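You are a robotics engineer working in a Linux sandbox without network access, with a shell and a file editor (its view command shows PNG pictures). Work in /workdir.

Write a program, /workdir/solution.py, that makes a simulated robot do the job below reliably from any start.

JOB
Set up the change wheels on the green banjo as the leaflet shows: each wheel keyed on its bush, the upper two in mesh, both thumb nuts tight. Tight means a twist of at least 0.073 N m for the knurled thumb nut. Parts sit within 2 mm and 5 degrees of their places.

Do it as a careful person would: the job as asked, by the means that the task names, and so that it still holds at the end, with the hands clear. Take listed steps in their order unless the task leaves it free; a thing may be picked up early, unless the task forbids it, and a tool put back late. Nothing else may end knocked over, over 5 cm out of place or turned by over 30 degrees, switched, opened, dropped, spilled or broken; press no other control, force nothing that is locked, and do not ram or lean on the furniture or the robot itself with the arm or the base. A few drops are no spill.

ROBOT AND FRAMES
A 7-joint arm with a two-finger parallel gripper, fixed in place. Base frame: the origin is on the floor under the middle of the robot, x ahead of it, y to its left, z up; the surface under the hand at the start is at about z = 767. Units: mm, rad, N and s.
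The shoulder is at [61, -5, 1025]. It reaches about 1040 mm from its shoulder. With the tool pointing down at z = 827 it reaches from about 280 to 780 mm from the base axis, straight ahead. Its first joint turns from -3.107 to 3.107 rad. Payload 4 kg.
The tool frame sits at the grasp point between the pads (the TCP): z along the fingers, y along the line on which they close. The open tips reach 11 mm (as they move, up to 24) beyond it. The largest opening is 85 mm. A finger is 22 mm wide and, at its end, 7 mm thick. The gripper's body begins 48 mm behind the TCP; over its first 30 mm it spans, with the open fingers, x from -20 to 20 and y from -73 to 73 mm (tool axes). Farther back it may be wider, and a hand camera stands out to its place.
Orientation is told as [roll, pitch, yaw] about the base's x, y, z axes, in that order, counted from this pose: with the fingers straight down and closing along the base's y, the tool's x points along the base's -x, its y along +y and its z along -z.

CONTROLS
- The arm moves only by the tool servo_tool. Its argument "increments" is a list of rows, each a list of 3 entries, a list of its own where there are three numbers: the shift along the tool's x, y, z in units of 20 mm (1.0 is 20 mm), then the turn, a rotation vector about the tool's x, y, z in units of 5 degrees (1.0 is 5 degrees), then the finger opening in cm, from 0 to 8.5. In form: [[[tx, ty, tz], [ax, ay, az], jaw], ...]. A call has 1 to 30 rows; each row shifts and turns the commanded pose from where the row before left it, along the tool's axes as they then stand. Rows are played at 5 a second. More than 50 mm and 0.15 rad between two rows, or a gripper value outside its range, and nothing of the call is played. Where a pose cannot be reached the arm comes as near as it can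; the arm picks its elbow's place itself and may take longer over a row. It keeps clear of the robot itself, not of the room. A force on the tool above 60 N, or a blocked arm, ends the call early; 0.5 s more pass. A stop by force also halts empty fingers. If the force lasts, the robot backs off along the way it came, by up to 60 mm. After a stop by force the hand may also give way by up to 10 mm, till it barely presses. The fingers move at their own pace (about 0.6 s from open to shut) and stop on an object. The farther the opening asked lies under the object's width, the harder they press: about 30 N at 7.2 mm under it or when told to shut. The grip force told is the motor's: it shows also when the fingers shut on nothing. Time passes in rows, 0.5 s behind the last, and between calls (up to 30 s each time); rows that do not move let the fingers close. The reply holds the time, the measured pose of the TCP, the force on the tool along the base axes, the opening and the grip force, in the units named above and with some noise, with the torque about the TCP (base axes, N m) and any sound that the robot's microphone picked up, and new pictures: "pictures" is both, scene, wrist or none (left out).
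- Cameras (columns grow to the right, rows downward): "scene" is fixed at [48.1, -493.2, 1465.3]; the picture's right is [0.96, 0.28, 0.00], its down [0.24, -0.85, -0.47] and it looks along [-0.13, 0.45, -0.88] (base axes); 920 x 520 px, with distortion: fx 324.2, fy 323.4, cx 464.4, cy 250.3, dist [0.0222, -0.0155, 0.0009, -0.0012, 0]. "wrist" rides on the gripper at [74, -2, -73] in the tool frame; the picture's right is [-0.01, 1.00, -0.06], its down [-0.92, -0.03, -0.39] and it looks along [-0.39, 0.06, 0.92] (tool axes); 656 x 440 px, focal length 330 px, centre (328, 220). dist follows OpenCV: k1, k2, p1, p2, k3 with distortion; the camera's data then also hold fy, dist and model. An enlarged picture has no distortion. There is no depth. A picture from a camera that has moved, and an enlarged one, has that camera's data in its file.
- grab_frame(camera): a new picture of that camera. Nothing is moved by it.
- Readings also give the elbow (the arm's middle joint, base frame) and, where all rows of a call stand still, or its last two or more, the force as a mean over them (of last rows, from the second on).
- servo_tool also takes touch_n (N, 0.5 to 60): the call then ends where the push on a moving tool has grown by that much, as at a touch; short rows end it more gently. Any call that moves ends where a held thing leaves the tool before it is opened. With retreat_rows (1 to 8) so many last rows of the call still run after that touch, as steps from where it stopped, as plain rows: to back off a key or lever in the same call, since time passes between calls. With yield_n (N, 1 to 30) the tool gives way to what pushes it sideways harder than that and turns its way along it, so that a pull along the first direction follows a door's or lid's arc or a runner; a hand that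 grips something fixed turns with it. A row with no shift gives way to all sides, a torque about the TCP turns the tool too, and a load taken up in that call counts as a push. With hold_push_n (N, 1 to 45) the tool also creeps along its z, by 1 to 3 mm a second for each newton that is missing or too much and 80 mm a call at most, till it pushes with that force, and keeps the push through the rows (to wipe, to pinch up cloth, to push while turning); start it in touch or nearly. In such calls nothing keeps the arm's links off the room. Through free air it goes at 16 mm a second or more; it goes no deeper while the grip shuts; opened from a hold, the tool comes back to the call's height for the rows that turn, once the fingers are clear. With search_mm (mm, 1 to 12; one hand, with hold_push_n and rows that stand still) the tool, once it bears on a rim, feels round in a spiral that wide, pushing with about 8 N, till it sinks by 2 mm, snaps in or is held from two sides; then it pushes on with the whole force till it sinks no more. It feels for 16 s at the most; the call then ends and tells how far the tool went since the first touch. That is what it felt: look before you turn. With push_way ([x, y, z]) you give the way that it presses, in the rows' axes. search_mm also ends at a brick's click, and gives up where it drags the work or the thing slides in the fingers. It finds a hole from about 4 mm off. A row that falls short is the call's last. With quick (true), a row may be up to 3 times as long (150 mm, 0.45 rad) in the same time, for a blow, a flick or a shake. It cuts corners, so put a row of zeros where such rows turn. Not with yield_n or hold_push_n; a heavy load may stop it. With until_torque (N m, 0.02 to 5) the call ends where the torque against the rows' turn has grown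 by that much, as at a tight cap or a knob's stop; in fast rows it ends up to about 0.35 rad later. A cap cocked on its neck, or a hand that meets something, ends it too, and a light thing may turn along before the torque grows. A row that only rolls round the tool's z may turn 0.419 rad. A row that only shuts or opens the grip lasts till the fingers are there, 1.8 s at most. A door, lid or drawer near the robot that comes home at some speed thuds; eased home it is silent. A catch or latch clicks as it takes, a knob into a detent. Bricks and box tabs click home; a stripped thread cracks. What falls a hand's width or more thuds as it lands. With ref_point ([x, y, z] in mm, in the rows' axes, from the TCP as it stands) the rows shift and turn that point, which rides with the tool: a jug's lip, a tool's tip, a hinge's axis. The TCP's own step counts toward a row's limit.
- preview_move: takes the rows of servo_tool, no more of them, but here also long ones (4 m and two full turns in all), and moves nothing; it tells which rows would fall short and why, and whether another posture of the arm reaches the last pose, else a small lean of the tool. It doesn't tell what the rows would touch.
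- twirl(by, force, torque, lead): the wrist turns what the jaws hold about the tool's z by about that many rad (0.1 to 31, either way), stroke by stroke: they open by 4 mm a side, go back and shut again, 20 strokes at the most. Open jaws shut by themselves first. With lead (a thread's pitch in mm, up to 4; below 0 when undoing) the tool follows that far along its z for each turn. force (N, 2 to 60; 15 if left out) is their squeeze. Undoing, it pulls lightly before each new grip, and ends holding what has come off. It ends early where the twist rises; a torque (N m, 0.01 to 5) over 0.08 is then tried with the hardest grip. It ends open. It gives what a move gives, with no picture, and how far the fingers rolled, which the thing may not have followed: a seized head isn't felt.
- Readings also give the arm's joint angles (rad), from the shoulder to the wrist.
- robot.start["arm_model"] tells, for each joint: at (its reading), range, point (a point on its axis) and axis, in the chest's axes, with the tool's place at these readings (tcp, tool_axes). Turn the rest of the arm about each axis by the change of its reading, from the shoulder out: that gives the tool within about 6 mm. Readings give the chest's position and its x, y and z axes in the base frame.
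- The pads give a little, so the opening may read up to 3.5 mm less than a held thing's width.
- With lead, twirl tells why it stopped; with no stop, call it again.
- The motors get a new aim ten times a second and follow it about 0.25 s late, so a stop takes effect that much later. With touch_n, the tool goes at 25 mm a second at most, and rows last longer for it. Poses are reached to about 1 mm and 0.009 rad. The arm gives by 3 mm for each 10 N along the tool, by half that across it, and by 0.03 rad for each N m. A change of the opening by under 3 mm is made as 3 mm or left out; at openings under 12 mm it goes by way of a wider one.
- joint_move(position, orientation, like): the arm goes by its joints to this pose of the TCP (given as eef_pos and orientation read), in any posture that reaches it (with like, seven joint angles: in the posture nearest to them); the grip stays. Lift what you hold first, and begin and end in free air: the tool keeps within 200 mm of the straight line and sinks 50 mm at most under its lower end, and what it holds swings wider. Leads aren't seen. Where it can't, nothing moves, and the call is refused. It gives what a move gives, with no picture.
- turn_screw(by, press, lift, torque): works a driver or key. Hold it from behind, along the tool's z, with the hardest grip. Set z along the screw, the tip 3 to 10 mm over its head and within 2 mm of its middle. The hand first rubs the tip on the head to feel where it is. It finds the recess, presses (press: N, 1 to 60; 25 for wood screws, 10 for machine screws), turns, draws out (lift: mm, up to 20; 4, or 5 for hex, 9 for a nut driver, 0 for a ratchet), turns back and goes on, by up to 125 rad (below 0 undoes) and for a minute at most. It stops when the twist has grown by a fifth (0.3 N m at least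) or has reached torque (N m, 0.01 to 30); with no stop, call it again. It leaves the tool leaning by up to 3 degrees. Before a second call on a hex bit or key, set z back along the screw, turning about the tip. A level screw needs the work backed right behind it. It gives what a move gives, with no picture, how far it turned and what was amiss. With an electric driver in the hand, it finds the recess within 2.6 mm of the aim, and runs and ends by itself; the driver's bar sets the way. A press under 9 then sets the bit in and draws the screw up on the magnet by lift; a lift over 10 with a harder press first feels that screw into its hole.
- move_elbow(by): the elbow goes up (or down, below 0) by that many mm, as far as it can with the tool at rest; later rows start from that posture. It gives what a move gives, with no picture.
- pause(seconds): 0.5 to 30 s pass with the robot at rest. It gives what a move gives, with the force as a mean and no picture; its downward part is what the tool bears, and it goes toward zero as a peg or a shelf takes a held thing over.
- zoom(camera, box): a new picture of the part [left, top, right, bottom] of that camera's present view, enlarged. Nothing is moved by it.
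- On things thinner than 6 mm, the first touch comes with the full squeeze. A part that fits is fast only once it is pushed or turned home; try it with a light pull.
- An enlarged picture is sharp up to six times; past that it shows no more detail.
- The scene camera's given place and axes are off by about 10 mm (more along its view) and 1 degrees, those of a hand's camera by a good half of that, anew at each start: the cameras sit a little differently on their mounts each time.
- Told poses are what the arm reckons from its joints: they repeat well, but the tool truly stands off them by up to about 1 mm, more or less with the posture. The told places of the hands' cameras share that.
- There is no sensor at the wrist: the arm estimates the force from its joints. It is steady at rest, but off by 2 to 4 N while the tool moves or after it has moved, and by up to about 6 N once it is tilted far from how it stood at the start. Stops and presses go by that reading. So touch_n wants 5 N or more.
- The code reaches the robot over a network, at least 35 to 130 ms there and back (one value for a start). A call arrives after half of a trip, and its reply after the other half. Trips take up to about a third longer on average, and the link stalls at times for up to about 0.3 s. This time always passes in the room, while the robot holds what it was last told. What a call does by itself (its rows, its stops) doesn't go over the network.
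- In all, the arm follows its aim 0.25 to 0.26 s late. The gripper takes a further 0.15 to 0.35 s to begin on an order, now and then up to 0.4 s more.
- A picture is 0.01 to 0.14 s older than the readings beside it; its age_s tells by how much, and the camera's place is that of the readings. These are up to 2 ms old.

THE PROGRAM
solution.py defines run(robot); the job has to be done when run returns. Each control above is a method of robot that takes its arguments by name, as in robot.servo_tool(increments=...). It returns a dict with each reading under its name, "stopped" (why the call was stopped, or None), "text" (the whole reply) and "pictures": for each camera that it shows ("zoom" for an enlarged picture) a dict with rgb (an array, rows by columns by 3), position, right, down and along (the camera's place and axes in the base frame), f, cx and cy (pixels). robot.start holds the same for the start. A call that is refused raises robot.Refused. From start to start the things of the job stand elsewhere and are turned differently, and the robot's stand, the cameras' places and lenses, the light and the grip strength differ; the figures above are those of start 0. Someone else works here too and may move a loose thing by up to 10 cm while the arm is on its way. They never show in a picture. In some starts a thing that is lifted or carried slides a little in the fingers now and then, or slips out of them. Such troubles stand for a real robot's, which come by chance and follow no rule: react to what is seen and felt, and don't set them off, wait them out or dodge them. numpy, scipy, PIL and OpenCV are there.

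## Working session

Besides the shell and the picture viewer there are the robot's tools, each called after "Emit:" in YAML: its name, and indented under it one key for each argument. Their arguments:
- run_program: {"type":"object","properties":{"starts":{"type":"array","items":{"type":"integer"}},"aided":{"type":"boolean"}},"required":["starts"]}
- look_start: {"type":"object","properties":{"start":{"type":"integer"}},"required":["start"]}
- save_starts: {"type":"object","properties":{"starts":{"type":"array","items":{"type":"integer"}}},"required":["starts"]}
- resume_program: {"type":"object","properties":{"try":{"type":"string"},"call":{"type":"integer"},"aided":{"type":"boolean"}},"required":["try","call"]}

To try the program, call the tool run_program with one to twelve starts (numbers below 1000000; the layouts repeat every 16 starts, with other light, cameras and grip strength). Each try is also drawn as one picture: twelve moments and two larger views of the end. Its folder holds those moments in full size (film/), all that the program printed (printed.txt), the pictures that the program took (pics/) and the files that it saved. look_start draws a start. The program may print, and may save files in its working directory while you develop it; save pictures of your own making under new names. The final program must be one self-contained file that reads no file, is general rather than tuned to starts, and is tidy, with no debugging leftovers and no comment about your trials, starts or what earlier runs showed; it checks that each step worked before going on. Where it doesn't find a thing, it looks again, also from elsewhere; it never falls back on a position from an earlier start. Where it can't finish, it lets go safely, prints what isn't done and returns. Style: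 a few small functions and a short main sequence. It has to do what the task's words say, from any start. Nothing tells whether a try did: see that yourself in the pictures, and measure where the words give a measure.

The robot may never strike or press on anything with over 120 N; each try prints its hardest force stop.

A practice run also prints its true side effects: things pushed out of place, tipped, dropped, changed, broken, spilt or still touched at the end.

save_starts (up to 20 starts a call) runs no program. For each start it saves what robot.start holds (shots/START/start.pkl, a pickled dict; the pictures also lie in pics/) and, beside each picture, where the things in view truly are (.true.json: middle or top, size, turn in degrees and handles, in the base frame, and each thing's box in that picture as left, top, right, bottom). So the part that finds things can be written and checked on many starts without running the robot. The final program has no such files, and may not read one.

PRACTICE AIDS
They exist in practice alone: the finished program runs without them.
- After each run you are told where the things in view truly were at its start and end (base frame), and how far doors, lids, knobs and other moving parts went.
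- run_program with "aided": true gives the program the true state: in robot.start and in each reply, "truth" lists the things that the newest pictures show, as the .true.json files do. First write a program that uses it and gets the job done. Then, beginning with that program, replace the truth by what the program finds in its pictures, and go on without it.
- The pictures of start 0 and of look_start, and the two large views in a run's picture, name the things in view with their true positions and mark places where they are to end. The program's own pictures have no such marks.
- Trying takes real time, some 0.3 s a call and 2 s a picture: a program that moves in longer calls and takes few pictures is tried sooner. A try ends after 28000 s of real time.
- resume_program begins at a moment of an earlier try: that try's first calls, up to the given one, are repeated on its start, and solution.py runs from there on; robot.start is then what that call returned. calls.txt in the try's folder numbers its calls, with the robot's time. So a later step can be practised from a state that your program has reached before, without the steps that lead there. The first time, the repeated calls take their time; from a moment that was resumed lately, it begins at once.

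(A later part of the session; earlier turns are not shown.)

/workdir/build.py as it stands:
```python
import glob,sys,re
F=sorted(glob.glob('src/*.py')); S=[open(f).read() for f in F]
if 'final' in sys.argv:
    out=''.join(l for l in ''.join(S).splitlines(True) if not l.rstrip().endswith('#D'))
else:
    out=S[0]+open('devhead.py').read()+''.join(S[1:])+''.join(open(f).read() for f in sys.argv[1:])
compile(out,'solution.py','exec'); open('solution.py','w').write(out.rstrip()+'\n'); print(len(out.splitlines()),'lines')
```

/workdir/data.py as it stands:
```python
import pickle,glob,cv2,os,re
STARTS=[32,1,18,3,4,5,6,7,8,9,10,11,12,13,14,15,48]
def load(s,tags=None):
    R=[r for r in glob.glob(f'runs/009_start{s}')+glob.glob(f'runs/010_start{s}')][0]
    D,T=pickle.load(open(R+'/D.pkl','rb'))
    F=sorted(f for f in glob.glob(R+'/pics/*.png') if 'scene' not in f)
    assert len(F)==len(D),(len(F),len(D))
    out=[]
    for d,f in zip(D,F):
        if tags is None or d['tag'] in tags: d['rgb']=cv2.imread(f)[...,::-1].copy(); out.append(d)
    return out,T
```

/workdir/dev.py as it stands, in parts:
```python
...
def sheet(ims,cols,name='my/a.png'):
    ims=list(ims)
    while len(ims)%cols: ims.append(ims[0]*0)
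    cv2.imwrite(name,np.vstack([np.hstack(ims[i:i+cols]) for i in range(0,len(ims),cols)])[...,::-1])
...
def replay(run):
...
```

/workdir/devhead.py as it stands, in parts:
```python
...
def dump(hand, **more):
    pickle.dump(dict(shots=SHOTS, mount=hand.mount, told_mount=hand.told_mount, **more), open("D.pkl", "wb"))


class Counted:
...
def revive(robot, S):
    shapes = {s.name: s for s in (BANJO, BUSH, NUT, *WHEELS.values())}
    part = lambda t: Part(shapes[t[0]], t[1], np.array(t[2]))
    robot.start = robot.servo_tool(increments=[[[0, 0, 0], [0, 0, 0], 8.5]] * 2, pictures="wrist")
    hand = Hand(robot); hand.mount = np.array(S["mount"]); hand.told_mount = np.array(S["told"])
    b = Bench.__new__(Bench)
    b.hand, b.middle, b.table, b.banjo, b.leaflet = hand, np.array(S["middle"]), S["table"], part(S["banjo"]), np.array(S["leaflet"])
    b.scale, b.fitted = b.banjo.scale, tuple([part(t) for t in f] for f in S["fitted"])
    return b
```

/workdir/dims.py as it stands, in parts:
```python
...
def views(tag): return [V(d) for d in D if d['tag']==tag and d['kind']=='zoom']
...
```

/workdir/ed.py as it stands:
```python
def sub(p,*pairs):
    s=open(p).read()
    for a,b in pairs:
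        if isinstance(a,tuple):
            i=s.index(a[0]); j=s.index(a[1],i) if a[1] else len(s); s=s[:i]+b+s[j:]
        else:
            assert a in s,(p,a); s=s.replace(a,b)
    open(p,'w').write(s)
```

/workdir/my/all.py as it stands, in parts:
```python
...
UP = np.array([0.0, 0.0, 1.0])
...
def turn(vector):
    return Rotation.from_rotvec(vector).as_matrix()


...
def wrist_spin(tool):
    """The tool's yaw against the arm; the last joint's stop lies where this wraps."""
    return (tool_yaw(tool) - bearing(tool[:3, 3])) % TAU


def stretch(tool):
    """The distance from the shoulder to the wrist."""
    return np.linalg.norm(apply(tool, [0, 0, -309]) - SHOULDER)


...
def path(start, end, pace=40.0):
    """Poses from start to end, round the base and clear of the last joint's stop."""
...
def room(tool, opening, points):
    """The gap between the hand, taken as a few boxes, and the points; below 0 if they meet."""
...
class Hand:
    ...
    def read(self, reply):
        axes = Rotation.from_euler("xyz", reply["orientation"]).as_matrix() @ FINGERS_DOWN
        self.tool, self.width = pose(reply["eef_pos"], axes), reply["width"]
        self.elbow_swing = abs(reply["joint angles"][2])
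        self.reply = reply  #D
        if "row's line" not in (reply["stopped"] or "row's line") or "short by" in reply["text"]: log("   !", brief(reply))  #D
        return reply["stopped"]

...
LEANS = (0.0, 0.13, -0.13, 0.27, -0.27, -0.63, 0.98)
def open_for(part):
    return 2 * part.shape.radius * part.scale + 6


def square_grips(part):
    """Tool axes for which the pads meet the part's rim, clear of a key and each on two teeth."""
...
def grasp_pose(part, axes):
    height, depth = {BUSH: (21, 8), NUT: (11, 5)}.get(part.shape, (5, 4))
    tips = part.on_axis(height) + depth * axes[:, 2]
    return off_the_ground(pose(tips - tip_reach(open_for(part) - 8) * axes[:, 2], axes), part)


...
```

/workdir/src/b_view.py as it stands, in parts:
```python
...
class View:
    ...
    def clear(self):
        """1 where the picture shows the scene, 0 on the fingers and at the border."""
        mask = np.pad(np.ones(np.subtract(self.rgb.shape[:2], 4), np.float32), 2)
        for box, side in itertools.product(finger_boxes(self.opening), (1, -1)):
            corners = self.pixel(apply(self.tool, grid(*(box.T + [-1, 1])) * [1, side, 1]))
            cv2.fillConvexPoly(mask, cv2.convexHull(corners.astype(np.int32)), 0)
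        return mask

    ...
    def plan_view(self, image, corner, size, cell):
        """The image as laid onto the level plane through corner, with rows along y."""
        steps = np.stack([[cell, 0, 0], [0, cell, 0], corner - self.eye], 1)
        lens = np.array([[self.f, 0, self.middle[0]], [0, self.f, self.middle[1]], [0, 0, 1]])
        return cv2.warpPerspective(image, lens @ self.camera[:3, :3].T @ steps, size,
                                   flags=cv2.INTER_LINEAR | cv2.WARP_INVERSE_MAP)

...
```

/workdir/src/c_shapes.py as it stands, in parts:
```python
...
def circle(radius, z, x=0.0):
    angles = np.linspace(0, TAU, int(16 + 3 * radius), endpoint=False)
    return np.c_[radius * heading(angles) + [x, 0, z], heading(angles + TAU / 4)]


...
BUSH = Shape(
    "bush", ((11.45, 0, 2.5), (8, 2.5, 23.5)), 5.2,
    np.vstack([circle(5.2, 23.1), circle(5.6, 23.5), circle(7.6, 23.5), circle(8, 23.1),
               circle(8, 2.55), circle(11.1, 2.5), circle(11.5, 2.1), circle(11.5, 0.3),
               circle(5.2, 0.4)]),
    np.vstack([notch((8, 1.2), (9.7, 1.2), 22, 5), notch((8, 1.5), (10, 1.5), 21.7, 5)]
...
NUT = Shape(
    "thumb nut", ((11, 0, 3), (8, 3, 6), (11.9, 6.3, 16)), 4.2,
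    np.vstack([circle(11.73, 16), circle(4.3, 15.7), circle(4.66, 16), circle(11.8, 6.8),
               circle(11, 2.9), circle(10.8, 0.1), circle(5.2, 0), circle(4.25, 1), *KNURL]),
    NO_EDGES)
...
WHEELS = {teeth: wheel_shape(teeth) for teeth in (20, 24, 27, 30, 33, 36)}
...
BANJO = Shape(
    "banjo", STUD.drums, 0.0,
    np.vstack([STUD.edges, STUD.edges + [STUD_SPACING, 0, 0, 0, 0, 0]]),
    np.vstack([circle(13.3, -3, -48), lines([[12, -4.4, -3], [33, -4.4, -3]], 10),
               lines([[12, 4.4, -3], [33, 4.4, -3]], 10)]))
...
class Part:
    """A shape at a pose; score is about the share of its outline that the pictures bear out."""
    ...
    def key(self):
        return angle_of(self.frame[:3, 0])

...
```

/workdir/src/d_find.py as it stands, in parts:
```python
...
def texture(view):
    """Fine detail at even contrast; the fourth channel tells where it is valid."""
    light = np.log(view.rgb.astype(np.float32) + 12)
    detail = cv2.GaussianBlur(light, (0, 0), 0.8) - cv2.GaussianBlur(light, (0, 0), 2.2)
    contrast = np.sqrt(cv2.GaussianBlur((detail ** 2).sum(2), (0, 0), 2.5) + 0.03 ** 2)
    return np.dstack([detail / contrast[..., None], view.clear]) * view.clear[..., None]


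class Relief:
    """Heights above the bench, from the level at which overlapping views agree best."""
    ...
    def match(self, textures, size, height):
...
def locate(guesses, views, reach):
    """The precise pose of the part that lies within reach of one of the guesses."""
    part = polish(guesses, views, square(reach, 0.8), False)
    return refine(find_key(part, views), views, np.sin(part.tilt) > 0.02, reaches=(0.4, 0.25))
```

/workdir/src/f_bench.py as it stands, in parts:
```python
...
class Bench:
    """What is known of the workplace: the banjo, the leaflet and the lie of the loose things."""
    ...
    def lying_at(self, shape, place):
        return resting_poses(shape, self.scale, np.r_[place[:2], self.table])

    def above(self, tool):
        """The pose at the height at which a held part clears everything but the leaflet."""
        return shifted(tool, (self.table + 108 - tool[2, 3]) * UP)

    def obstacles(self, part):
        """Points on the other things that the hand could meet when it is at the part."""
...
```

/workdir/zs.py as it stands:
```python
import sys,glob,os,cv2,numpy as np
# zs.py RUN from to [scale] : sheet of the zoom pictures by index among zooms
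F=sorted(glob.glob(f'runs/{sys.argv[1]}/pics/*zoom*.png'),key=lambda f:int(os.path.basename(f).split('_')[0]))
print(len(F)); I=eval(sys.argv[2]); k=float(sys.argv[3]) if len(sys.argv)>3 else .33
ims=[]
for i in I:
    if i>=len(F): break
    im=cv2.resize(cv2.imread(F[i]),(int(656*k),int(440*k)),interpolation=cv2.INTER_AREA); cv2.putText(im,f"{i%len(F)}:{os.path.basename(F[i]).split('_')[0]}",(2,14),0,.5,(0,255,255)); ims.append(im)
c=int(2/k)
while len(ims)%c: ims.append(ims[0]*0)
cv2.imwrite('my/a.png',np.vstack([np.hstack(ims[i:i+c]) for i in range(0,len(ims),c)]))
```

View /workdir/my/a.png

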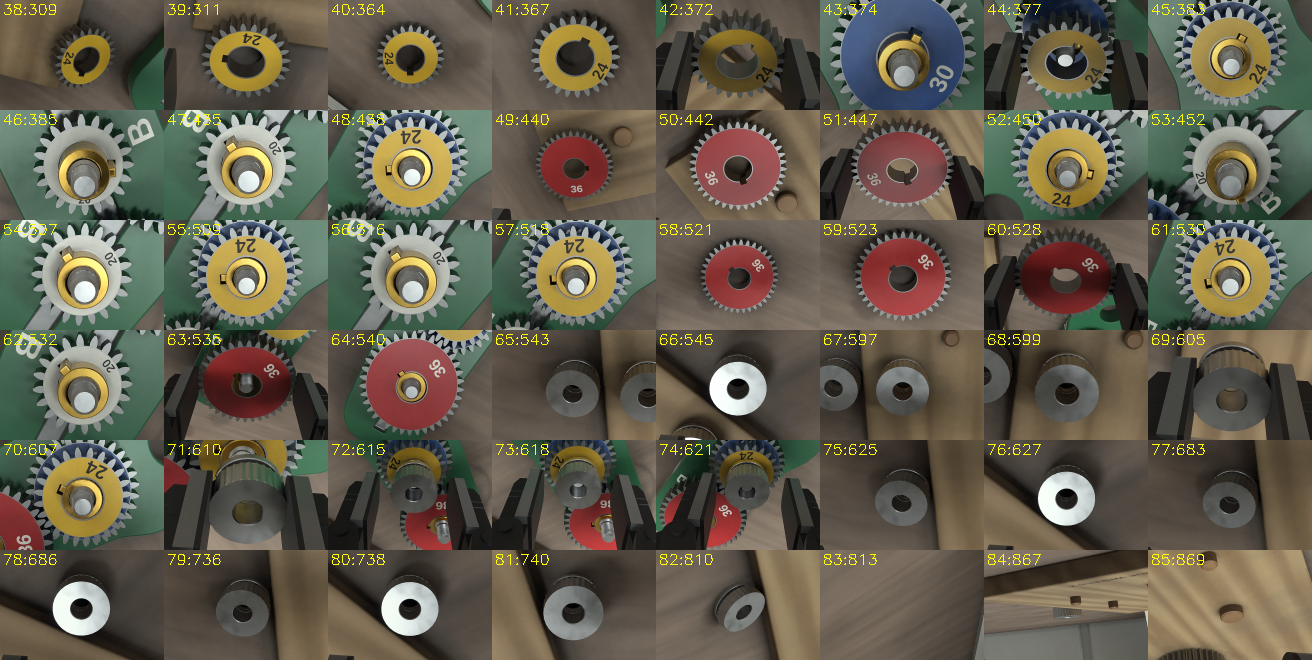

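```bash
cd /workdir && cat >> dev.py <<'E'
def fake_bench(run,n,views,h):
    S=eval(open(f'runs/{run}/state{n}.txt').read())
    shapes={s.name:s for s in (BANJO,BUSH,NUT,*WHEELS.values())}
    part=lambda t: Part(shapes[t[0]],t[1],np.array(t[2]))
    b=Bench.__new__(Bench); h.aim=views[-1].tool; h.jaw=85
    b.hand,b.middle,b.table,b.banjo,b.leaflet=h,np.array(S['middle']),S['table'],part(S['banjo']),np.array(S['leaflet'])
    b.scale,b.fitted=b.banjo.scale,tuple([part(t) for t in f] for f in S['fitted'])
    if len(views)>1: b.relief=Relief(views,b.table)
    return b
def call(v): return int(os.path.basename(v.file).split('_')[0])
def by_call(V,a,b=None): return [v for v in V if a<=call(v)<=(b or a)]
def relief_im(r): return cv2.applyColorMap((r.heights*6).clip(0,255).astype(np.uint8),cv2.COLORMAP_TURBO)[...,::-1].copy()
E
ls runs/021_start5/; cat > t6.py <<'E'
from dev import *
h,V,D=replay('021_start5')
sw=[v for v in by_call(V,630,682) if 'wrist' in v.file]; print(len(sw))
b=fake_bench('021_start5',570,sw,h)
p=locate(b.lying_at(NUT,np.array([639.,-415,780])),by_call(V,683),10); print(p.centre,p.score)
ob=b.obstacles(p)
for ax in square_grips(p):
    print(round(wrist_spin(grasp_pose(p,ax)),2),[ (round(room(grasp_pose(p,ax@turn([0,l,0])),open_for(p),ob),1),int(stretch(b.above(grasp_pose(p,ax@turn([0,l,0])))))) for l in LEANS[:5]])
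im=relief_im(b.relief); c=((p.centre-b.relief.corner)/1.25)[:2].astype(int); cv2.circle(im,tuple(c),10,(255,255,255))
sheet([cv2.resize(im.transpose(1,0,2)[::-1,::-1].copy(),None,fx=1.3,fy=1.3)],1)
E
python t6.py | sed 's/np.float64//g'
```

```text
D.pkl
calls.txt
film
film.png
green12.png
green44.png
green6.png
pics
printed.txt
solution.py
state120.txt
state139.txt
state174.txt
state193.txt
state212.txt
state342.txt
state494.txt
state570.txt
22
[ 638.75 -414.72  781.94] 0.6906202458458407
2.33 [((-2.2), 730), ((-2.4), 702), ((-2.2), 759), ((-2.6), 672), ((-2.2), 789)]
2.59 [((-1.9), 730), ((-1.8), 695), ((-2.0), 765), ((-1.9), 657), ((-1.9), 802)]
2.85 [((-1.2), 730), ((-1.5), 690), ((-1.5), 770), ((-1.6), 646), ((-2.1), 810)]
3.11 [((-1.2), 730), ((-1.7), 688), ((-1.2), 771), ((-2.0), 643), ((-1.6), 813)]
3.38 [((-1.6), 730), ((-2.0), 689), ((-1.9), 770), ((-2.2), 645), ((-1.9), 811)]
3.64 [((-2.0), 730), ((-2.2), 693), ((-2.1), 766), ((-2.2), 654), ((-2.3), 804)]
3.9 [((-1.8), 730), ((-2.2), 700), ((-2.2), 760), ((-2.2), 668), ((-2.4), 792)]
4.16 [((-2.1), 730), ((-2.2), 709), ((-2.6), 752), ((-2.5), 687), ((-2.8), 776)]
4.42 [((-2.7), 730), ((-2.6), 719), ((-3.2), 743), ((-2.7), 708), ((-3.0), 757)]
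4.68 [((-2.9), 730), ((-3.1), 730), ((-3.2), 732), ((-3.1), 731), ((-3.3), 735)]
4.95 [((-2.8), 730), ((-3.5), 740), ((-2.8), 721), ((-3.5), 752), ((-3.2), 713)]
5.21 [((-2.2), 730), ((-2.5), 750), ((-2.7), 711), ((-2.8), 772), ((-3.0), 691)]
5.47 [((-2.2), 730), ((-2.2), 759), ((-2.4), 702), ((-2.2), 789), ((-2.6), 672)]
5.73 [((-1.9), 730), ((-2.0), 765), ((-1.8), 695), ((-1.9), 802), ((-1.9), 657)]
5.99 [((-1.2), 730), ((-1.5), 770), ((-1.5), 690), ((-2.1), 810), ((-1.6), 646)]
6.26 [((-1.2), 730), ((-1.2), 771), ((-1.7), 688), ((-1.6), 813), ((-2.0), 643)]
0.23 [((-1.6), 730), ((-1.9), 770), ((-2.0), 689), ((-1.9), 811), ((-2.2), 645)]
0.5 [((-2.0), 730), ((-2.1), 766), ((-2.2), 693), ((-2.3), 804), ((-2.2), 654)]
0.76 [((-1.8), 730), ((-2.2), 760), ((-2.2), 700), ((-2.4), 792), ((-2.2), 668)]
1.02 [((-2.1), 730), ((-2.6), 752), ((-2.2), 709), ((-2.8), 776), ((-2.5), 687)]
1.28 [((-2.7), 730), ((-3.2), 743), ((-2.6), 719), ((-3.0), 757), ((-2.7), 708)]
1.54 [((-2.9), 730), ((-3.2), 732), ((-3.1), 730), ((-3.3), 735), ((-3.1), 731)]
1.81 [((-2.8), 730), ((-2.8), 721), ((-3.5), 740), ((-3.2), 713), ((-3.5), 752)]
2.07 [((-2.2), 730), ((-2.7), 711), ((-2.5), 750), ((-3.0), 691), ((-2.8), 772)]
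```

View /workdir/my/a.png

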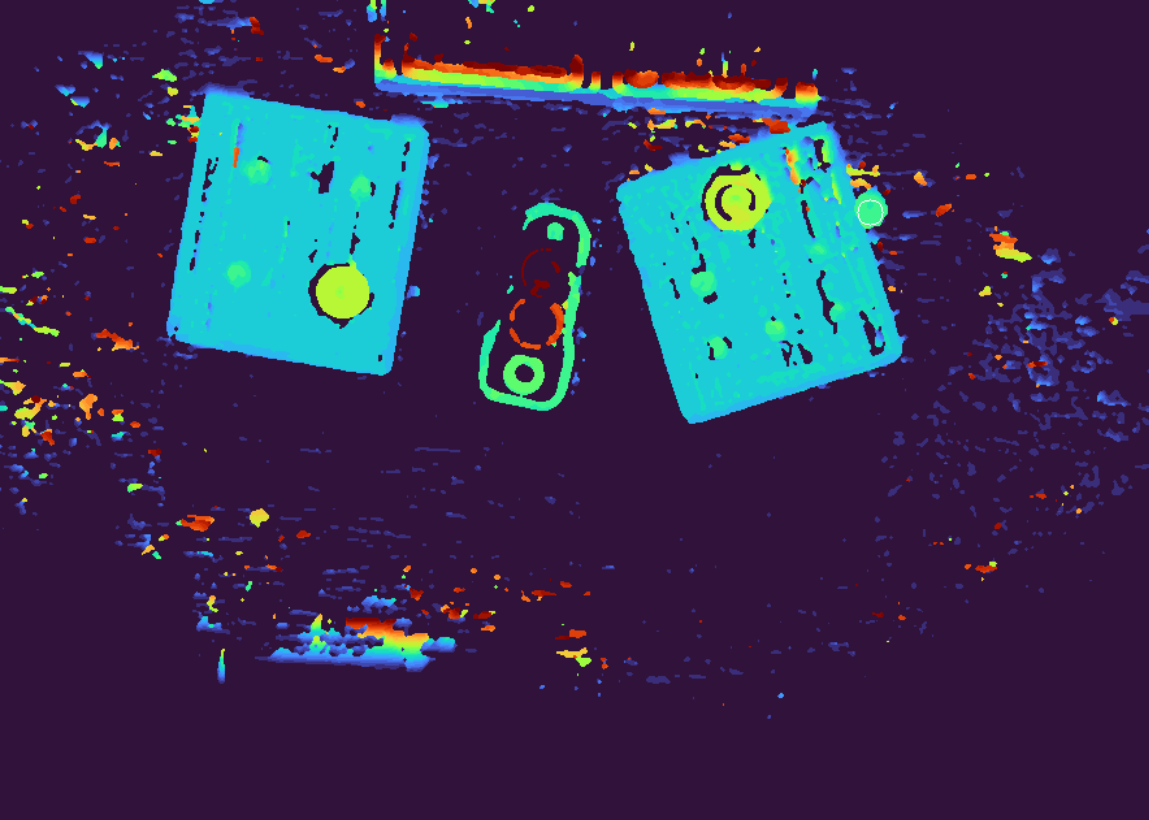

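```bash
cd /workdir
sed -n 360,376p runs/021_start6/calls.txt
python - <<'E'
from ed import sub
sub('devhead.py',("robot.start = robot.servo_tool(increments=[[[0, 0, 0], [0, 0, 0], 8.5]] * 2, pictures=\"wrist\")","robot.start = dict(robot.start, pictures=robot.grab_frame(camera=\"wrist\")[\"pictures\"])"))
S=eval(open('runs/021_start6/state350.txt').read()); S['leaflet']=S['leaflet'][::50]
open('x4.py','w').write('S='+repr(S)+'''
def tr(robot):
    r = robot.grab_frame(camera="wrist")
    return [{k: v for k, v in t.items() if k not in ("box", "size")} for t in r["truth"] if "nut" in t["name"] and "board" not in t["name"] or "banjo" in t["name"]]
def run(robot):
    robot = Counted(robot)
    b = revive(robot, S); hand = b.hand
    z0 = hand.tool[:3, 3].copy()
    print(tr(robot))
    def tw(**k):
        r = robot.twirl(**k); hand.read(r)
        print(k, hand.tool[:3, 3] - z0, np.array(r["joint angles"]), r["width"], r["stopped"], {q: r[q] for q in r if q not in ("text", "pictures", "truth", "eef_pos", "orientation", "joint angles", "elbow", "chest position", "chest axes", "stopped", "width", "ft_force", "mean force")})
        print("    ", [(t["middle"], t.get("turn")) for t in tr(robot)])
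        return r
    for i in range(9):
        r = tw(by=12, force=15, torque=0.06, lead=1.25 * b.scale)
        if i == 0: print(r["text"])
        if r["stopped"]: break
    print(r["text"])
    for t in (0.06, 0.08, 0.1, 0.12, 0.15, 0.2, 0.3, 0.5):
        r = tw(by=0.4, force=30, torque=t)
    print(r["text"])
''')
E
python build.py x4.py
```

```text
360 636.1 s servo_tool
361 636.2 s zoom
362 637.5 s servo_tool
363 639.1 s servo_tool
364 639.2 s zoom
365 640.8 s servo_tool
366 642.5 s servo_tool
367 715.1 s twirl
368 715.3 s zoom
369 787.4 s twirl
370 787.5 s zoom
371 825.9 s twirl
372 826.0 s zoom
373 827.2 s servo_tool
374 842.7 s servo_tool
375 844.2 s move_elbow
376 844.2 s zoom
1273 lines
```

Emit:
resume_program:
  try: "021_start6"
  call: 366
  aided: true

```text
start 6: the program crashed; ended at 699 s after 4 calls; force stops 0; side effects: the hand isn't clear of train banjo; picture: runs/022_start6/film.png
truly, at the start (base frame, mm): gear banjo middle [397.0, -508.0, 712.0], turned -59.0 degrees; keyed bush middle [206.0, -706.0, 708.0], turned -37.0 degrees; keyed bush middle [114.0, -682.0, 708.0], turned -132.0 degrees; thirty tooth wheel middle [510.0, -354.0, 701.0], turned -53.0 degrees; twenty-four tooth wheel middle [151.0, -617.0, 701.0], turned 79.0 degrees; twenty tooth wheel middle [501.0, -457.0, 701.0], turned -33.0 degrees; thirty-six tooth wheel middle [630.0, -374.0, 701.0], turned 10.0 degrees; knurled thumb nut middle [214.0, -744.0, 704.0], turned -127.0 degrees; knurled thumb nut middle [225.0, -579.0, 704.0], turned 154.0 degrees; bush and nut board middle [216.0, -650.0, 694.0], turned -126.0 degrees; thirty-three tooth wheel middle [269.0, -689.0, 701.0], turned -120.0 degrees
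truly, at the end (base frame, mm): gear banjo middle [397.0, -509.0, 712.0], turned -59.0 degrees; keyed bush middle [413.0, -534.0, 716.0], turned 60.0 degrees; keyed bush middle [390.0, -497.0, 716.0], turned -91.0 degrees; thirty tooth wheel middle [390.0, -497.0, 713.0], turned -90.0 degrees; twenty-four tooth wheel middle [390.0, -497.0, 722.0], turned -95.0 degrees; thirty-six tooth wheel middle [413.0, -534.0, 722.0], turned 60.0 degrees; knurled thumb nut middle [214.0, -744.0, 704.0], turned -127.0 degrees; knurled thumb nut middle [390.0, -497.0, 741.0], turned -154.0 degrees; twenty-seven tooth wheel middle [466.0, -391.0, 701.0], turned -115.0 degrees; change wheel board middle [528.0, -383.0, 694.0], turned -129.0 degrees; thirty-three tooth wheel middle [269.0, -689.0, 701.0], turned -120.0 degrees; bush and nut board middle [216.0, -650.0, 694.0], turned -126.0 degrees; change wheel train leaflet middle [624.0, -653.0, 819.0], turned -138.0 degrees
[{'name': 'gear banjo', 'centre': [397.0, -509.0, 712.0], 'yaw': -59.0, 'tilt': 0, 'foot_top_z': [685.0, 739.0]}, {'name': 'knurled thumb nut', 'centre': [214.0, -744.0, 704.0], 'yaw': -127.0, 'tilt': 0, 'foot_top_z': [696.0, 712.0]}, {'name': 'knurled thumb nut', 'centre': [390.0, -497.0, 743.0], 'yaw': 176.0, 'tilt': 0, 'foot_top_z': [735.0, 751.0]}]
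{'by': 12, 'force': 15, 'torque': 0.06, 'lead': 1.199690464764548} [ 0.2  0.8 -2.5] [-0.75  0.99  0.46  1.29 -0.47  0.95 -1.41] 34.3 None {'t': 699.2, 'ft_torque': [-0.17, -0.3, 0.02], 'finger_force': 0.1, 'fingers rolled': 12.008, 'strokes': 5}
Traceback (most recent call last):
  File "solution.py", line 1267, in run
    r = tw(by=12, force=15, torque=0.06, lead=1.25 * b.scale)
  File "solution.py", line 1264, in tw
    print("    ", [(t["middle"], t.get("turn")) for t in tr(robot)])
                    ~^^^^^^^^^^
KeyError: 'middle'
```

```bash
cd /workdir; ls runs | tail -2; cat runs/022*/printed.txt | cut -c1-420
```

```text
021_start6
022_start6
[{'name': 'gear banjo', 'centre': [397.0, -509.0, 712.0], 'yaw': -59.0, 'tilt': 0, 'foot_top_z': [685.0, 739.0]}, {'name': 'knurled thumb nut', 'centre': [214.0, -744.0, 704.0], 'yaw': -127.0, 'tilt': 0, 'foot_top_z': [696.0, 712.0]}, {'name': 'knurled thumb nut', 'centre': [390.0, -497.0, 743.0], 'yaw': 176.0, 'tilt': 0, 'foot_top_z': [735.0, 751.0]}]
{'by': 12, 'force': 15, 'torque': 0.06, 'lead': 1.199690464764548} [ 0.2  0.8 -2.5] [-0.75  0.99  0.46  1.29 -0.47  0.95 -1.41] 34.3 None {'t': 699.2, 'ft_torque': [-0.17, -0.3, 0.02], 'finger_force': 0.1, 'fingers rolled': 12.008, 'strokes': 5}
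Traceback (most recent call last):
  File "solution.py", line 1267, in run
    r = tw(by=12, force=15, torque=0.06, lead=1.25 * b.scale)
  File "solution.py", line 1264, in tw
    print("    ", [(t["middle"], t.get("turn")) for t in tr(robot)])
                    ~^^^^^^^^^^
KeyError: 'middle'
```

```bash
cd /workdir && sed -i 's/(t\["middle"\], t.get("turn"))/(t["centre"], t["yaw"], t["foot_top_z"])/' x4.py && python build.py x4.py
```

```text
1273 lines
```

Emit:
resume_program:
  try: "021_start6"
  call: 366
  aided: true

```text
start 6: the program ran to its end; ended at 921 s after 26 calls; force stops 0; side effects: the hand isn't clear of train banjo; picture: runs/023_start6/film.png
truly, at the start (base frame, mm): gear banjo middle [397.0, -508.0, 712.0], turned -59.0 degrees; keyed bush middle [206.0, -706.0, 708.0], turned -37.0 degrees; keyed bush middle [114.0, -682.0, 708.0], turned -132.0 degrees; thirty tooth wheel middle [510.0, -354.0, 701.0], turned -53.0 degrees; twenty-four tooth wheel middle [151.0, -617.0, 701.0], turned 79.0 degrees; twenty tooth wheel middle [501.0, -457.0, 701.0], turned -33.0 degrees; thirty-six tooth wheel middle [630.0, -374.0, 701.0], turned 10.0 degrees; knurled thumb nut middle [214.0, -744.0, 704.0], turned -127.0 degrees; knurled thumb nut middle [225.0, -579.0, 704.0], turned 154.0 degrees; bush and nut board middle [216.0, -650.0, 694.0], turned -126.0 degrees; thirty-three tooth wheel middle [269.0, -689.0, 701.0], turned -120.0 degrees
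truly, at the end (base frame, mm): gear banjo middle [388.0, -509.0, 712.0], turned -106.0 degrees; thirty tooth wheel middle [392.0, -496.0, 713.0], turned -137.0 degrees; twenty-four tooth wheel middle [392.0, -496.0, 722.0], turned -142.0 degrees; thirty-six tooth wheel middle [380.0, -538.0, 722.0], turned 14.0 degrees; knurled thumb nut middle [214.0, -744.0, 704.0], turned -127.0 degrees; knurled thumb nut middle [392.0, -496.0, 736.0], turned 130.0 degrees; twenty-seven tooth wheel middle [466.0, -391.0, 701.0], turned -115.0 degrees; change wheel board middle [528.0, -383.0, 694.0], turned -129.0 degrees; thirty-three tooth wheel middle [269.0, -689.0, 701.0], turned -120.0 degrees; bush and nut board middle [216.0, -650.0, 694.0], turned -126.0 degrees; change wheel train leaflet middle [624.0, -653.0, 819.0], turned -138.0 degrees
, -0.05] | strokes: 2 | stopped: the twist at the wrist rose to the torque asked for
{'by': 0.4, 'force': 30, 'torque': 0.15} [ 0.7  1.2 -5.8] [-0.65  1.04  0.69  1.3  -0.7   1.02 -1.96] 34.3 the twist at the wrist rose to the torque asked for {'t': 890.1, 'ft_torque': [0.04, -0.17, -0.05], 'finger_force': 0.1, 'fingers rolled': 0.035, 'strokes': 2}
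     [([396.0, -509.0, 712.0], -71.0, [685.0, 739.0]), ([214.0, -744.0, 704.0], -127.0, [696.0, 712.0]), ([391.0, -497.0, 736.0], 166.0, [728.0, 743.0])]
   ! ft_force: [-1.8, 0.1, 1.1] | mean force: [-1.78, 0.12, 1.08] | ft_torque: [-0.07, -0.25, 0.05] | strokes: 2 | stopped: the twist at the wrist rose to the torque asked for
{'by': 0.4, 'force': 30, 'torque': 0.2} [ 1.   1.4 -5.8] [-0.63  1.05  0.71  1.3  -0.72  1.03 -2.06] 34.3 the twist at the wrist rose to the torque asked for {'t': 902.6, 'ft_torque': [-0.07, -0.25, 0.05], 'finger_force': 0.1, 'fingers rolled': 0.017, 'strokes': 2}
     [([395.0, -510.0, 712.0], -78.0, [685.0, 739.0]), ([214.0, -744.0, 704.0], -127.0, [696.0, 712.0]), ([392.0, -497.0, 736.0], 160.0, [728.0, 743.0])]
   ! ft_force: [-1.2, -0.6, -0.9] | mean force: [-1.16, -0.47, -0.74] | ft_torque: [0.2, -0.25, 0.19] | strokes: 2 | stopped: the twist at the wrist rose to the torque asked for
{'by': 0.4, 'force': 30, 'torque': 0.3} [ 1.3  1.7 -5.9] [-0.62  1.06  0.74  1.3  -0.75  1.04 -2.21] 34.3 the twist at the wrist rose to the torque asked for {'t': 914.9, 'ft_torque': [0.2, -0.25, 0.19], 'finger_force': 0.0, 'fingers rolled': 0.122, 'strokes': 2}
     [([393.0, -510.0, 712.0], -87.0, [685.0, 739.0]), ([214.0, -744.0, 704.0], -127.0, [696.0, 712.0]), ([392.0, -496.0, 736.0], 151.0, [728.0, 743.0])]
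{'by': 0.4, 'force': 30, 'torque': 0.5} [ 1.2  1.7 -5. ] [-0.59  1.08  0.81  1.3  -0.81  1.07 -2.58] 34.3 None {'t': 921.4, 'ft_torque': [0.03, -0.23, 0.1], 'finger_force': 0.1, 'fingers rolled': 0.401, 'strokes': 1}
     [([388.0, -509.0, 712.0], -106.0, [685.0, 739.0]), ([214.0, -744.0, 704.0], -127.0, [696.0, 712.0]), ([392.0, -496.0, 736.0], 130.0, [728.0, 743.0])]
t: 921.4
eef_pos: [392.0, -494.7, 759.4]
orientation: [-0.005, -0.014, -0.939]
ft_force: [-2.1, 0.2, 0.4]
mean force: [-1.72, 0.43, -0.55]
ft_torque: [0.03, -0.23, 0.1]
width: 34.3
finger_force: 0.1
joint angles: [-0.593, 1.082, 0.808, 1.302, -0.808, 1.073, -2.581]
elbow: [366.1, -215.0, 1218.1]
chest position: [0.0, -0.0, 1024.7]
chest axes: [[1.0, 0.0, 0.0], [0.0, 1.0, 0.0], [0.0, 0.0, 1.0]]
fingers rolled: 0.401
strokes: 1
```

```bash
cd /workdir; ls runs | tail -1; cat runs/023*/printed.txt | cut -c1-420
```

```text
023_start6
[{'name': 'gear banjo', 'centre': [397.0, -509.0, 712.0], 'yaw': -59.0, 'tilt': 0, 'foot_top_z': [685.0, 739.0]}, {'name': 'knurled thumb nut', 'centre': [214.0, -744.0, 704.0], 'yaw': -127.0, 'tilt': 0, 'foot_top_z': [696.0, 712.0]}, {'name': 'knurled thumb nut', 'centre': [390.0, -497.0, 743.0], 'yaw': 176.0, 'tilt': 0, 'foot_top_z': [735.0, 751.0]}]
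{'by': 12, 'force': 15, 'torque': 0.06, 'lead': 1.199690464764548} [ 0.2  0.8 -2.5] [-0.75  0.99  0.46  1.29 -0.47  0.95 -1.41] 34.3 None {'t': 699.2, 'ft_torque': [-0.17, -0.3, 0.02], 'finger_force': 0.1, 'fingers rolled': 12.008, 'strokes': 5}
     [([397.0, -509.0, 712.0], -59.0, [685.0, 739.0]), ([214.0, -744.0, 704.0], -127.0, [696.0, 712.0]), ([390.0, -497.0, 741.0], -154.0, [733.0, 748.0])]
t: 699.2
eef_pos: [391.0, -495.6, 761.9]
orientation: [-0.016, 0.005, 0.436]
ft_force: [-1.6, 1.0, 0.2]
mean force: [-1.44, 0.82, -0.06]
ft_torque: [-0.17, -0.3, 0.02]
width: 34.3
finger_force: 0.1
joint angles: [-0.747, 0.991, 0.464, 1.292, -0.471, 0.949, -1.407]
elbow: [315.0, -244.8, 1253.0]
chest position: [0.0, -0.0, 1024.7]
chest axes: [[1.0, 0.0, 0.0], [0.0, 1.0, 0.0], [0.0, 0.0, 1.0]]
fingers rolled: 12.008
strokes: 5
{'by': 12, 'force': 15, 'torque': 0.06, 'lead': 1.199690464764548} [-0.1  0.5 -4. ] [-0.79  0.98  0.39  1.29 -0.41  0.92 -0.89] 34.3 None {'t': 758.0, 'ft_torque': [0.1, -0.3, 0.08], 'finger_force': 0.0, 'fingers rolled': 12.008, 'strokes': 6}
     [([397.0, -509.0, 712.0], -59.0, [685.0, 739.0]), ([214.0, -744.0, 704.0], -127.0, [696.0, 712.0]), ([390.0, -497.0, 738.0], -123.0, [731.0, 746.0])]
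{'by': 12, 'force': 15, 'torque': 0.06, 'lead': 1.199690464764548} [-0.1  1.2 -5.8] [-0.85  0.96  0.26  1.31 -0.29  0.87 -0.39] 34.3 None {'t': 816.5, 'ft_torque': [0.04, -0.57, 0.09], 'finger_force': 0.2, 'fingers rolled': 12.008, 'strokes': 6}
     [([397.0, -509.0, 712.0], -59.0, [685.0, 739.0]), ([214.0, -744.0, 704.0], -127.0, [696.0, 712.0]), ([390.0, -497.0, 736.0], -91.0, [728.0, 744.0])]
   ! ft_force: [-1.6, 0.8, -0.2] | mean force: [-1.71, 0.78, -0.25] | ft_torque: [-0.16, -0.36, -0.06] | strokes: 3 | stopped: the twist at the wrist rose to the torque asked for
{'by': 12, 'force': 15, 'torque': 0.06, 'lead': 1.199690464764548} [-0.4  0.5 -6.4] [-0.69  1.02  0.59  1.31 -0.63  0.97 -1.58] 34.3 the twist at the wrist rose to the torque asked for {'t': 831.3, 'ft_torque': [-0.16, -0.36, -0.06], 'finger_force': 0.1, 'fingers rolled': 1.257, 'strokes': 3}
     [([397.0, -509.0, 712.0], -59.0, [685.0, 739.0]), ([214.0, -744.0, 704.0], -127.0, [696.0, 712.0]), ([391.0, -497.0, 736.0], -173.0, [728.0, 743.0])]
t: 831.3
eef_pos: [390.4, -495.9, 758.0]
orientation: [-0.021, -0.018, 0.152]
ft_force: [-1.6, 0.8, -0.2]
mean force: [-1.71, 0.78, -0.25]
ft_torque: [-0.16, -0.36, -0.06]
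width: 34.3
finger_force: 0.1
joint angles: [-0.691, 1.018, 0.595, 1.312, -0.627, 0.97, -1.585]
elbow: [333.1, -234.1, 1242.9]
chest position: [0.0, -0.0, 1024.7]
chest axes: [[1.0, 0.0, 0.0], [0.0, 1.0, 0.0], [0.0, 0.0, 1.0]]
fingers rolled: 1.257
strokes: 3
stopped: the twist at the wrist rose to the torque asked for
   ! ft_force: [-0.9, 0.4, 0.6] | mean force: [-0.85, 0.25, 0.63] | ft_torque: [0.1, -0.17, 0.02] | strokes: 2 | stopped: the twist at the wrist rose to the torque asked for
{'by': 0.4, 'force': 30, 'torque': 0.06} [-0.2  0.5 -6.3] [-0.69  1.02  0.6   1.31 -0.63  0.98 -1.62] 34.3 the twist at the wrist rose to the torque asked for {'t': 842.8, 'ft_torque': [0.1, -0.17, 0.02], 'finger_force': 0.0, 'fingers rolled': 0.017, 'strokes': 2}
     [([397.0, -509.0, 712.0], -59.0, [685.0, 739.0]), ([214.0, -744.0, 704.0], -127.0, [696.0, 712.0]), ([390.0, -497.0, 736.0], -176.0, [728.0, 743.0])]
   ! ft_force: [-1.0, -0.2, 0.4] | mean force: [-0.96, -0.16, 0.38] | ft_torque: [0.12, -0.02, -0.08] | strokes: 2 | stopped: the twist at the wrist rose to the torque asked for
{'by': 0.4, 'force': 30, 'torque': 0.08} [-0.1  0.5 -6.1] [-0.68  1.03  0.62  1.31 -0.65  0.99 -1.69] 34.3 the twist at the wrist rose to the torque asked for {'t': 854.5, 'ft_torque': [0.12, -0.02, -0.08], 'finger_force': 0.2, 'fingers rolled': 0.017, 'strokes': 2}
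     [([397.0, -509.0, 712.0], -59.0, [685.0, 739.0]), ([214.0, -744.0, 704.0], -127.0, [696.0, 712.0]), ([390.0, -497.0, 736.0], 179.0, [728.0, 743.0])]
   ! ft_force: [-1.1, 0.3, -0.2] | mean force: [-0.96, 0.37, -0.1] | ft_torque: [0.1, -0.21, -0.02] | strokes: 2 | stopped: the twist at the wrist rose to the torque asked for
{'by': 0.4, 'force': 30, 'torque': 0.1} [ 0.1  0.6 -6. ] [-0.67  1.03  0.65  1.31 -0.67  1.   -1.79] 34.3 the twist at the wrist rose to the torque asked for {'t': 866.6, 'ft_torque': [0.1, -0.21, -0.02], 'finger_force': 0.1, 'fingers rolled': 0.035, 'strokes': 2}
     [([397.0, -509.0, 712.0], -61.0, [685.0, 739.0]), ([214.0, -744.0, 704.0], -127.0, [696.0, 712.0]), ([390.0, -497.0, 736.0], 176.0, [728.0, 743.0])]
   ! ft_force: [-2.1, -0.1, 0.6] | mean force: [-2.1, -0.14, 0.63] | ft_torque: [0.16, -0.24, -0.02] | strokes: 2 | stopped: the twist at the wrist rose to the torque asked for
{'by': 0.4, 'force': 30, 'torque': 0.12} [ 0.9  0.9 -5.9] [-0.66  1.04  0.67  1.3  -0.68  1.01 -1.87] 34.3 the twist at the wrist rose to the torque asked for {'t': 878.4, 'ft_torque': [0.16, -0.24, -0.02], 'finger_force': 0.0, 'fingers rolled': 0.017, 'strokes': 2}
     [([397.0, -509.0, 712.0], -65.0, [685.0, 739.0]), ([214.0, -744.0, 704.0], -127.0, [696.0, 712.0]), ([391.0, -497.0, 736.0], 171.0, [728.0, 743.0])]
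   ! ft_force: [-1.7, 0.0, 1.0] | mean force: [-1.73, 0.0, 1.02] | ft_torque: [0.04, -0.17, -0.05] | strokes: 2 | stopped: the twist at the wrist rose to the torque asked for
{'by': 0.4, 'force': 30, 'torque': 0.15} [ 0.7  1.2 -5.8] [-0.65  1.04  0.69  1.3  -0.7   1.02 -1.96] 34.3 the twist at the wrist rose to the torque asked for {'t': 890.1, 'ft_torque': [0.04, -0.17, -0.05], 'finger_force': 0.1, 'fingers rolled': 0.035, 'strokes': 2}
     [([396.0, -509.0, 712.0], -71.0, [685.0, 739.0]), ([214.0, -744.0, 704.0], -127.0, [696.0, 712.0]), ([391.0, -497.0, 736.0], 166.0, [728.0, 743.0])]
   ! ft_force: [-1.8, 0.1, 1.1] | mean force: [-1.78, 0.12, 1.08] | ft_torque: [-0.07, -0.25, 0.05] | strokes: 2 | stopped: the twist at the wrist rose to the torque asked for
{'by': 0.4, 'force': 30, 'torque': 0.2} [ 1.   1.4 -5.8] [-0.63  1.05  0.71  1.3  -0.72  1.03 -2.06] 34.3 the twist at the wrist rose to the torque asked for {'t': 902.6, 'ft_torque': [-0.07, -0.25, 0.05], 'finger_force': 0.1, 'fingers rolled': 0.017, 'strokes': 2}
     [([395.0, -510.0, 712.0], -78.0, [685.0, 739.0]), ([214.0, -744.0, 704.0], -127.0, [696.0, 712.0]), ([392.0, -497.0, 736.0], 160.0, [728.0, 743.0])]
   ! ft_force: [-1.2, -0.6, -0.9] | mean force: [-1.16, -0.47, -0.74] | ft_torque: [0.2, -0.25, 0.19] | strokes: 2 | stopped: the twist at the wrist rose to the torque asked for
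{'by': 0.4, 'force': 30, 'torque': 0.3} [ 1.3  1.7 -5.9] [-0.62  1.06  0.74  1.3  -0.75  1.04 -2.21] 34.3 the twist at the wrist rose to the torque asked for {'t': 914.9, 'ft_torque': [0.2, -0.25, 0.19], 'finger_force': 0.0, 'fingers rolled': 0.122, 'strokes': 2}
     [([393.0, -510.0, 712.0], -87.0, [685.0, 739.0]), ([214.0, -744.0, 704.0], -127.0, [696.0, 712.0]), ([392.0, -496.0, 736.0], 151.0, [728.0, 743.0])]
{'by': 0.4, 'force': 30, 'torque': 0.5} [ 1.2  1.7 -5. ] [-0.59  1.08  0.81  1.3  -0.81  1.07 -2.58] 34.3 None {'t': 921.4, 'ft_torque': [0.03, -0.23, 0.1], 'finger_force': 0.1, 'fingers rolled': 0.401, 'strokes': 1}
     [([388.0, -509.0, 712.0], -106.0, [685.0, 739.0]), ([214.0, -744.0, 704.0], -127.0, [696.0, 712.0]), ([392.0, -496.0, 736.0], 130.0, [728.0, 743.0])]
t: 921.4
eef_pos: [392.0, -494.7, 759.4]
orientation: [-0.005, -0.014, -0.939]
ft_force: [-2.1, 0.2, 0.4]
mean force: [-1.72, 0.43, -0.55]
ft_torque: [0.03, -0.23, 0.1]
width: 34.3
finger_force: 0.1
joint angles: [-0.593, 1.082, 0.808, 1.302, -0.808, 1.073, -2.581]
elbow: [366.1, -215.0, 1218.1]
chest position: [0.0, -0.0, 1024.7]
chest axes: [[1.0, 0.0, 0.0], [0.0, 1.0, 0.0], [0.0, 0.0, 1.0]]
fingers rolled: 0.401
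strokes: 1
```

```bash
cd /workdir
cat > t6.py <<'E'
from dev import *
import time
h,V,D=replay('021_start5')
sw=[v for v in by_call(V,630,682) if 'wrist' in v.file]
t=time.time(); b=fake_bench('021_start5',570,sw,h); r=b.relief; print(time.time()-t)
size=r.heights.shape[::-1]; tex=[texture(v) for v in sw]; Hs=np.arange(0,44,1.5)
M=np.array([r.match(tex,size,hh) for hh in Hs])
cnt=sum(v.plan_view(v.clear,r.corner,size,1.25) for v in sw)
plan=sum(v.plan_view(v.rgb*v.clear[...,None],r.corner+12.6*UP,size,1.25) for v in sw)/np.maximum(sum(v.plan_view(v.clear,r.corner+12.6*UP,size,1.25) for v in sw),1)[...,None]
pickle.dump((M,cnt,plan,r.corner),open('my/M.pkl','wb'))
E
python t6.py; cat > t7.py <<'E'
from dev import *
M,cnt,plan,corner=pickle.load(open('my/M.pkl','rb')); Hs=np.arange(0,44,1.5)
col=lambda H:cv2.applyColorMap((H*6).clip(0,255).astype(np.uint8),cv2.COLORMAP_TURBO)[...,::-1]
H=Hs[M.argmax(0)]; best=M.max(0)
def post(H,ok):
    idx=ndimage.distance_transform_edt(~ok,return_distances=False,return_indices=True)
    H=ndimage.median_filter(H[tuple(idx)],3).astype(np.float32)
    e=lambda n:cv2.getStructuringElement(cv2.MORPH_ELLIPSE,(n,n))
    return cv2.dilate(cv2.erode(H,e(9)),e(5))
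H2=post(H*(cnt>2.5),(best>0.3)|(cnt<2.5))
M2=M-0.004*Hs[:,None,None]
H3=post(Hs[M2.argmax(0)]*(cnt>2.5),(M2.max(0)>0.3)|(cnt<2.5))
ims=[plan.astype(np.uint8),col(cnt*4),col(best*42),col(H*(best>.3)),col(H2),col(H3)]
sheet([cv2.resize(i.transpose(1,0,2)[::-1,::-1][:400].copy(),None,fx=.85,fy=.85) for i in ims],2)
E
python t7.py
```

```text
3.6576218605041504
```

View /workdir/my/a.png

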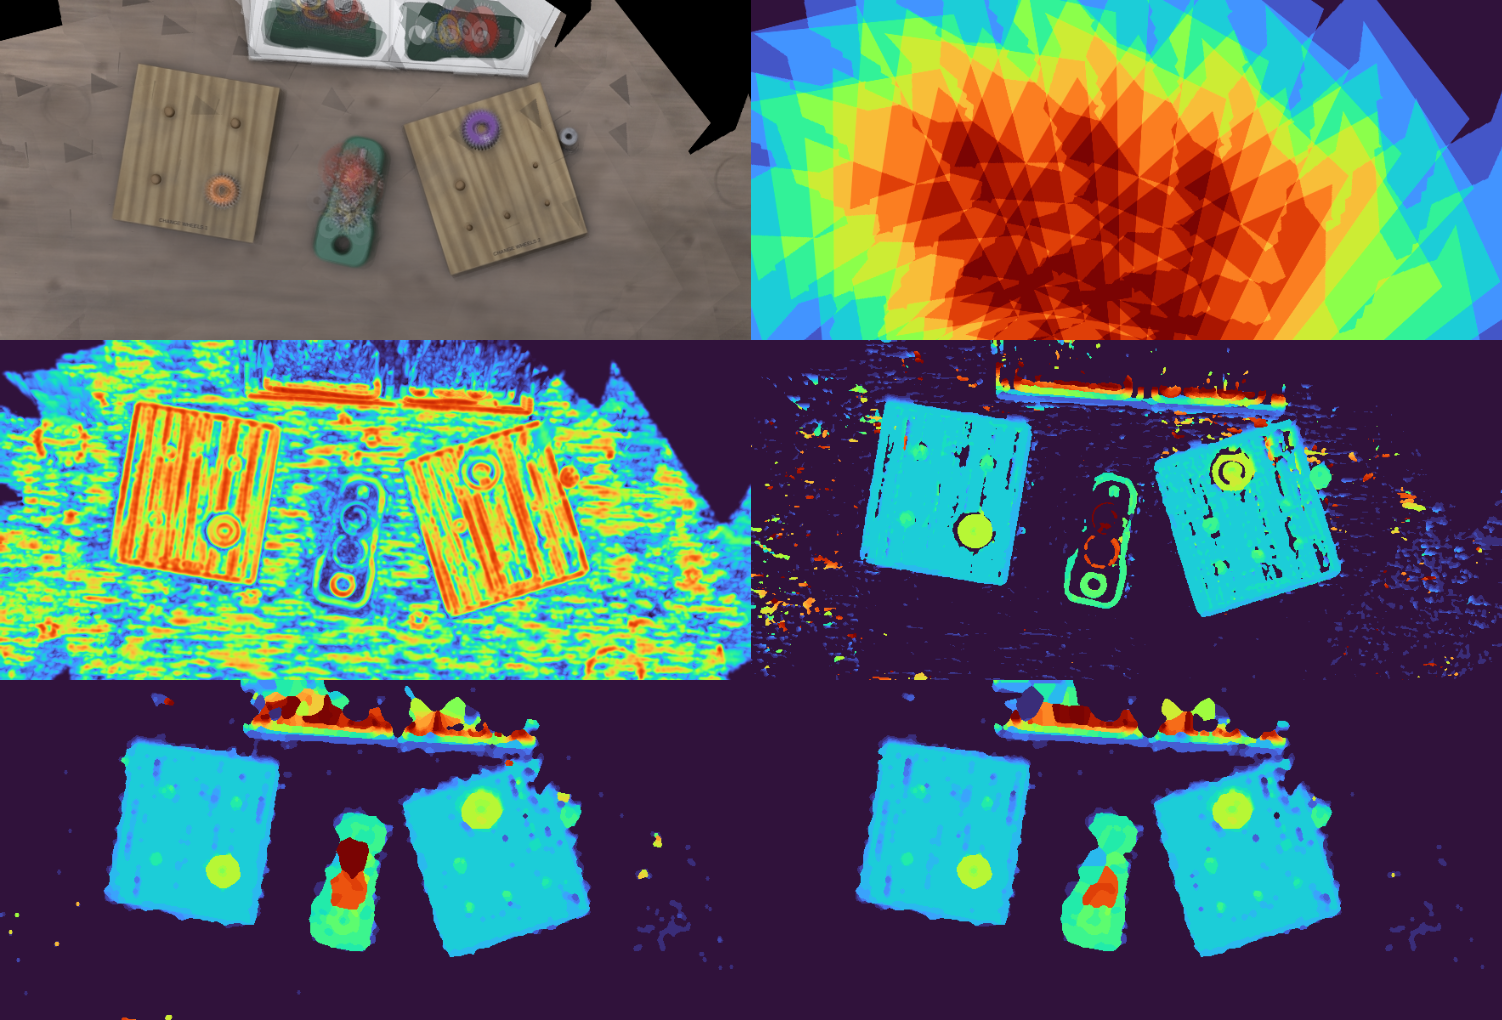

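```bash
cd /workdir && cat > t7.py <<'E'
from dev import *
h,V,D=replay('021_start5')
W=[by_call(V,640,650)[0],by_call(V,615)[0],by_call(V,528)[0],by_call(V,372)[0]]
ims=[]
for v in W:
    im=v.rgb.copy(); im=np.clip(im*1.6,0,255).astype(np.uint8)
    cv2.drawContours(im,cv2.findContours((v.clear>0).astype(np.uint8),cv2.RETR_LIST,cv2.CHAIN_APPROX_NONE)[0],-1,(255,0,255),1); ims.append(im)
sheet(ims,2)
E
python t7.py
```

```text
(no output)
```

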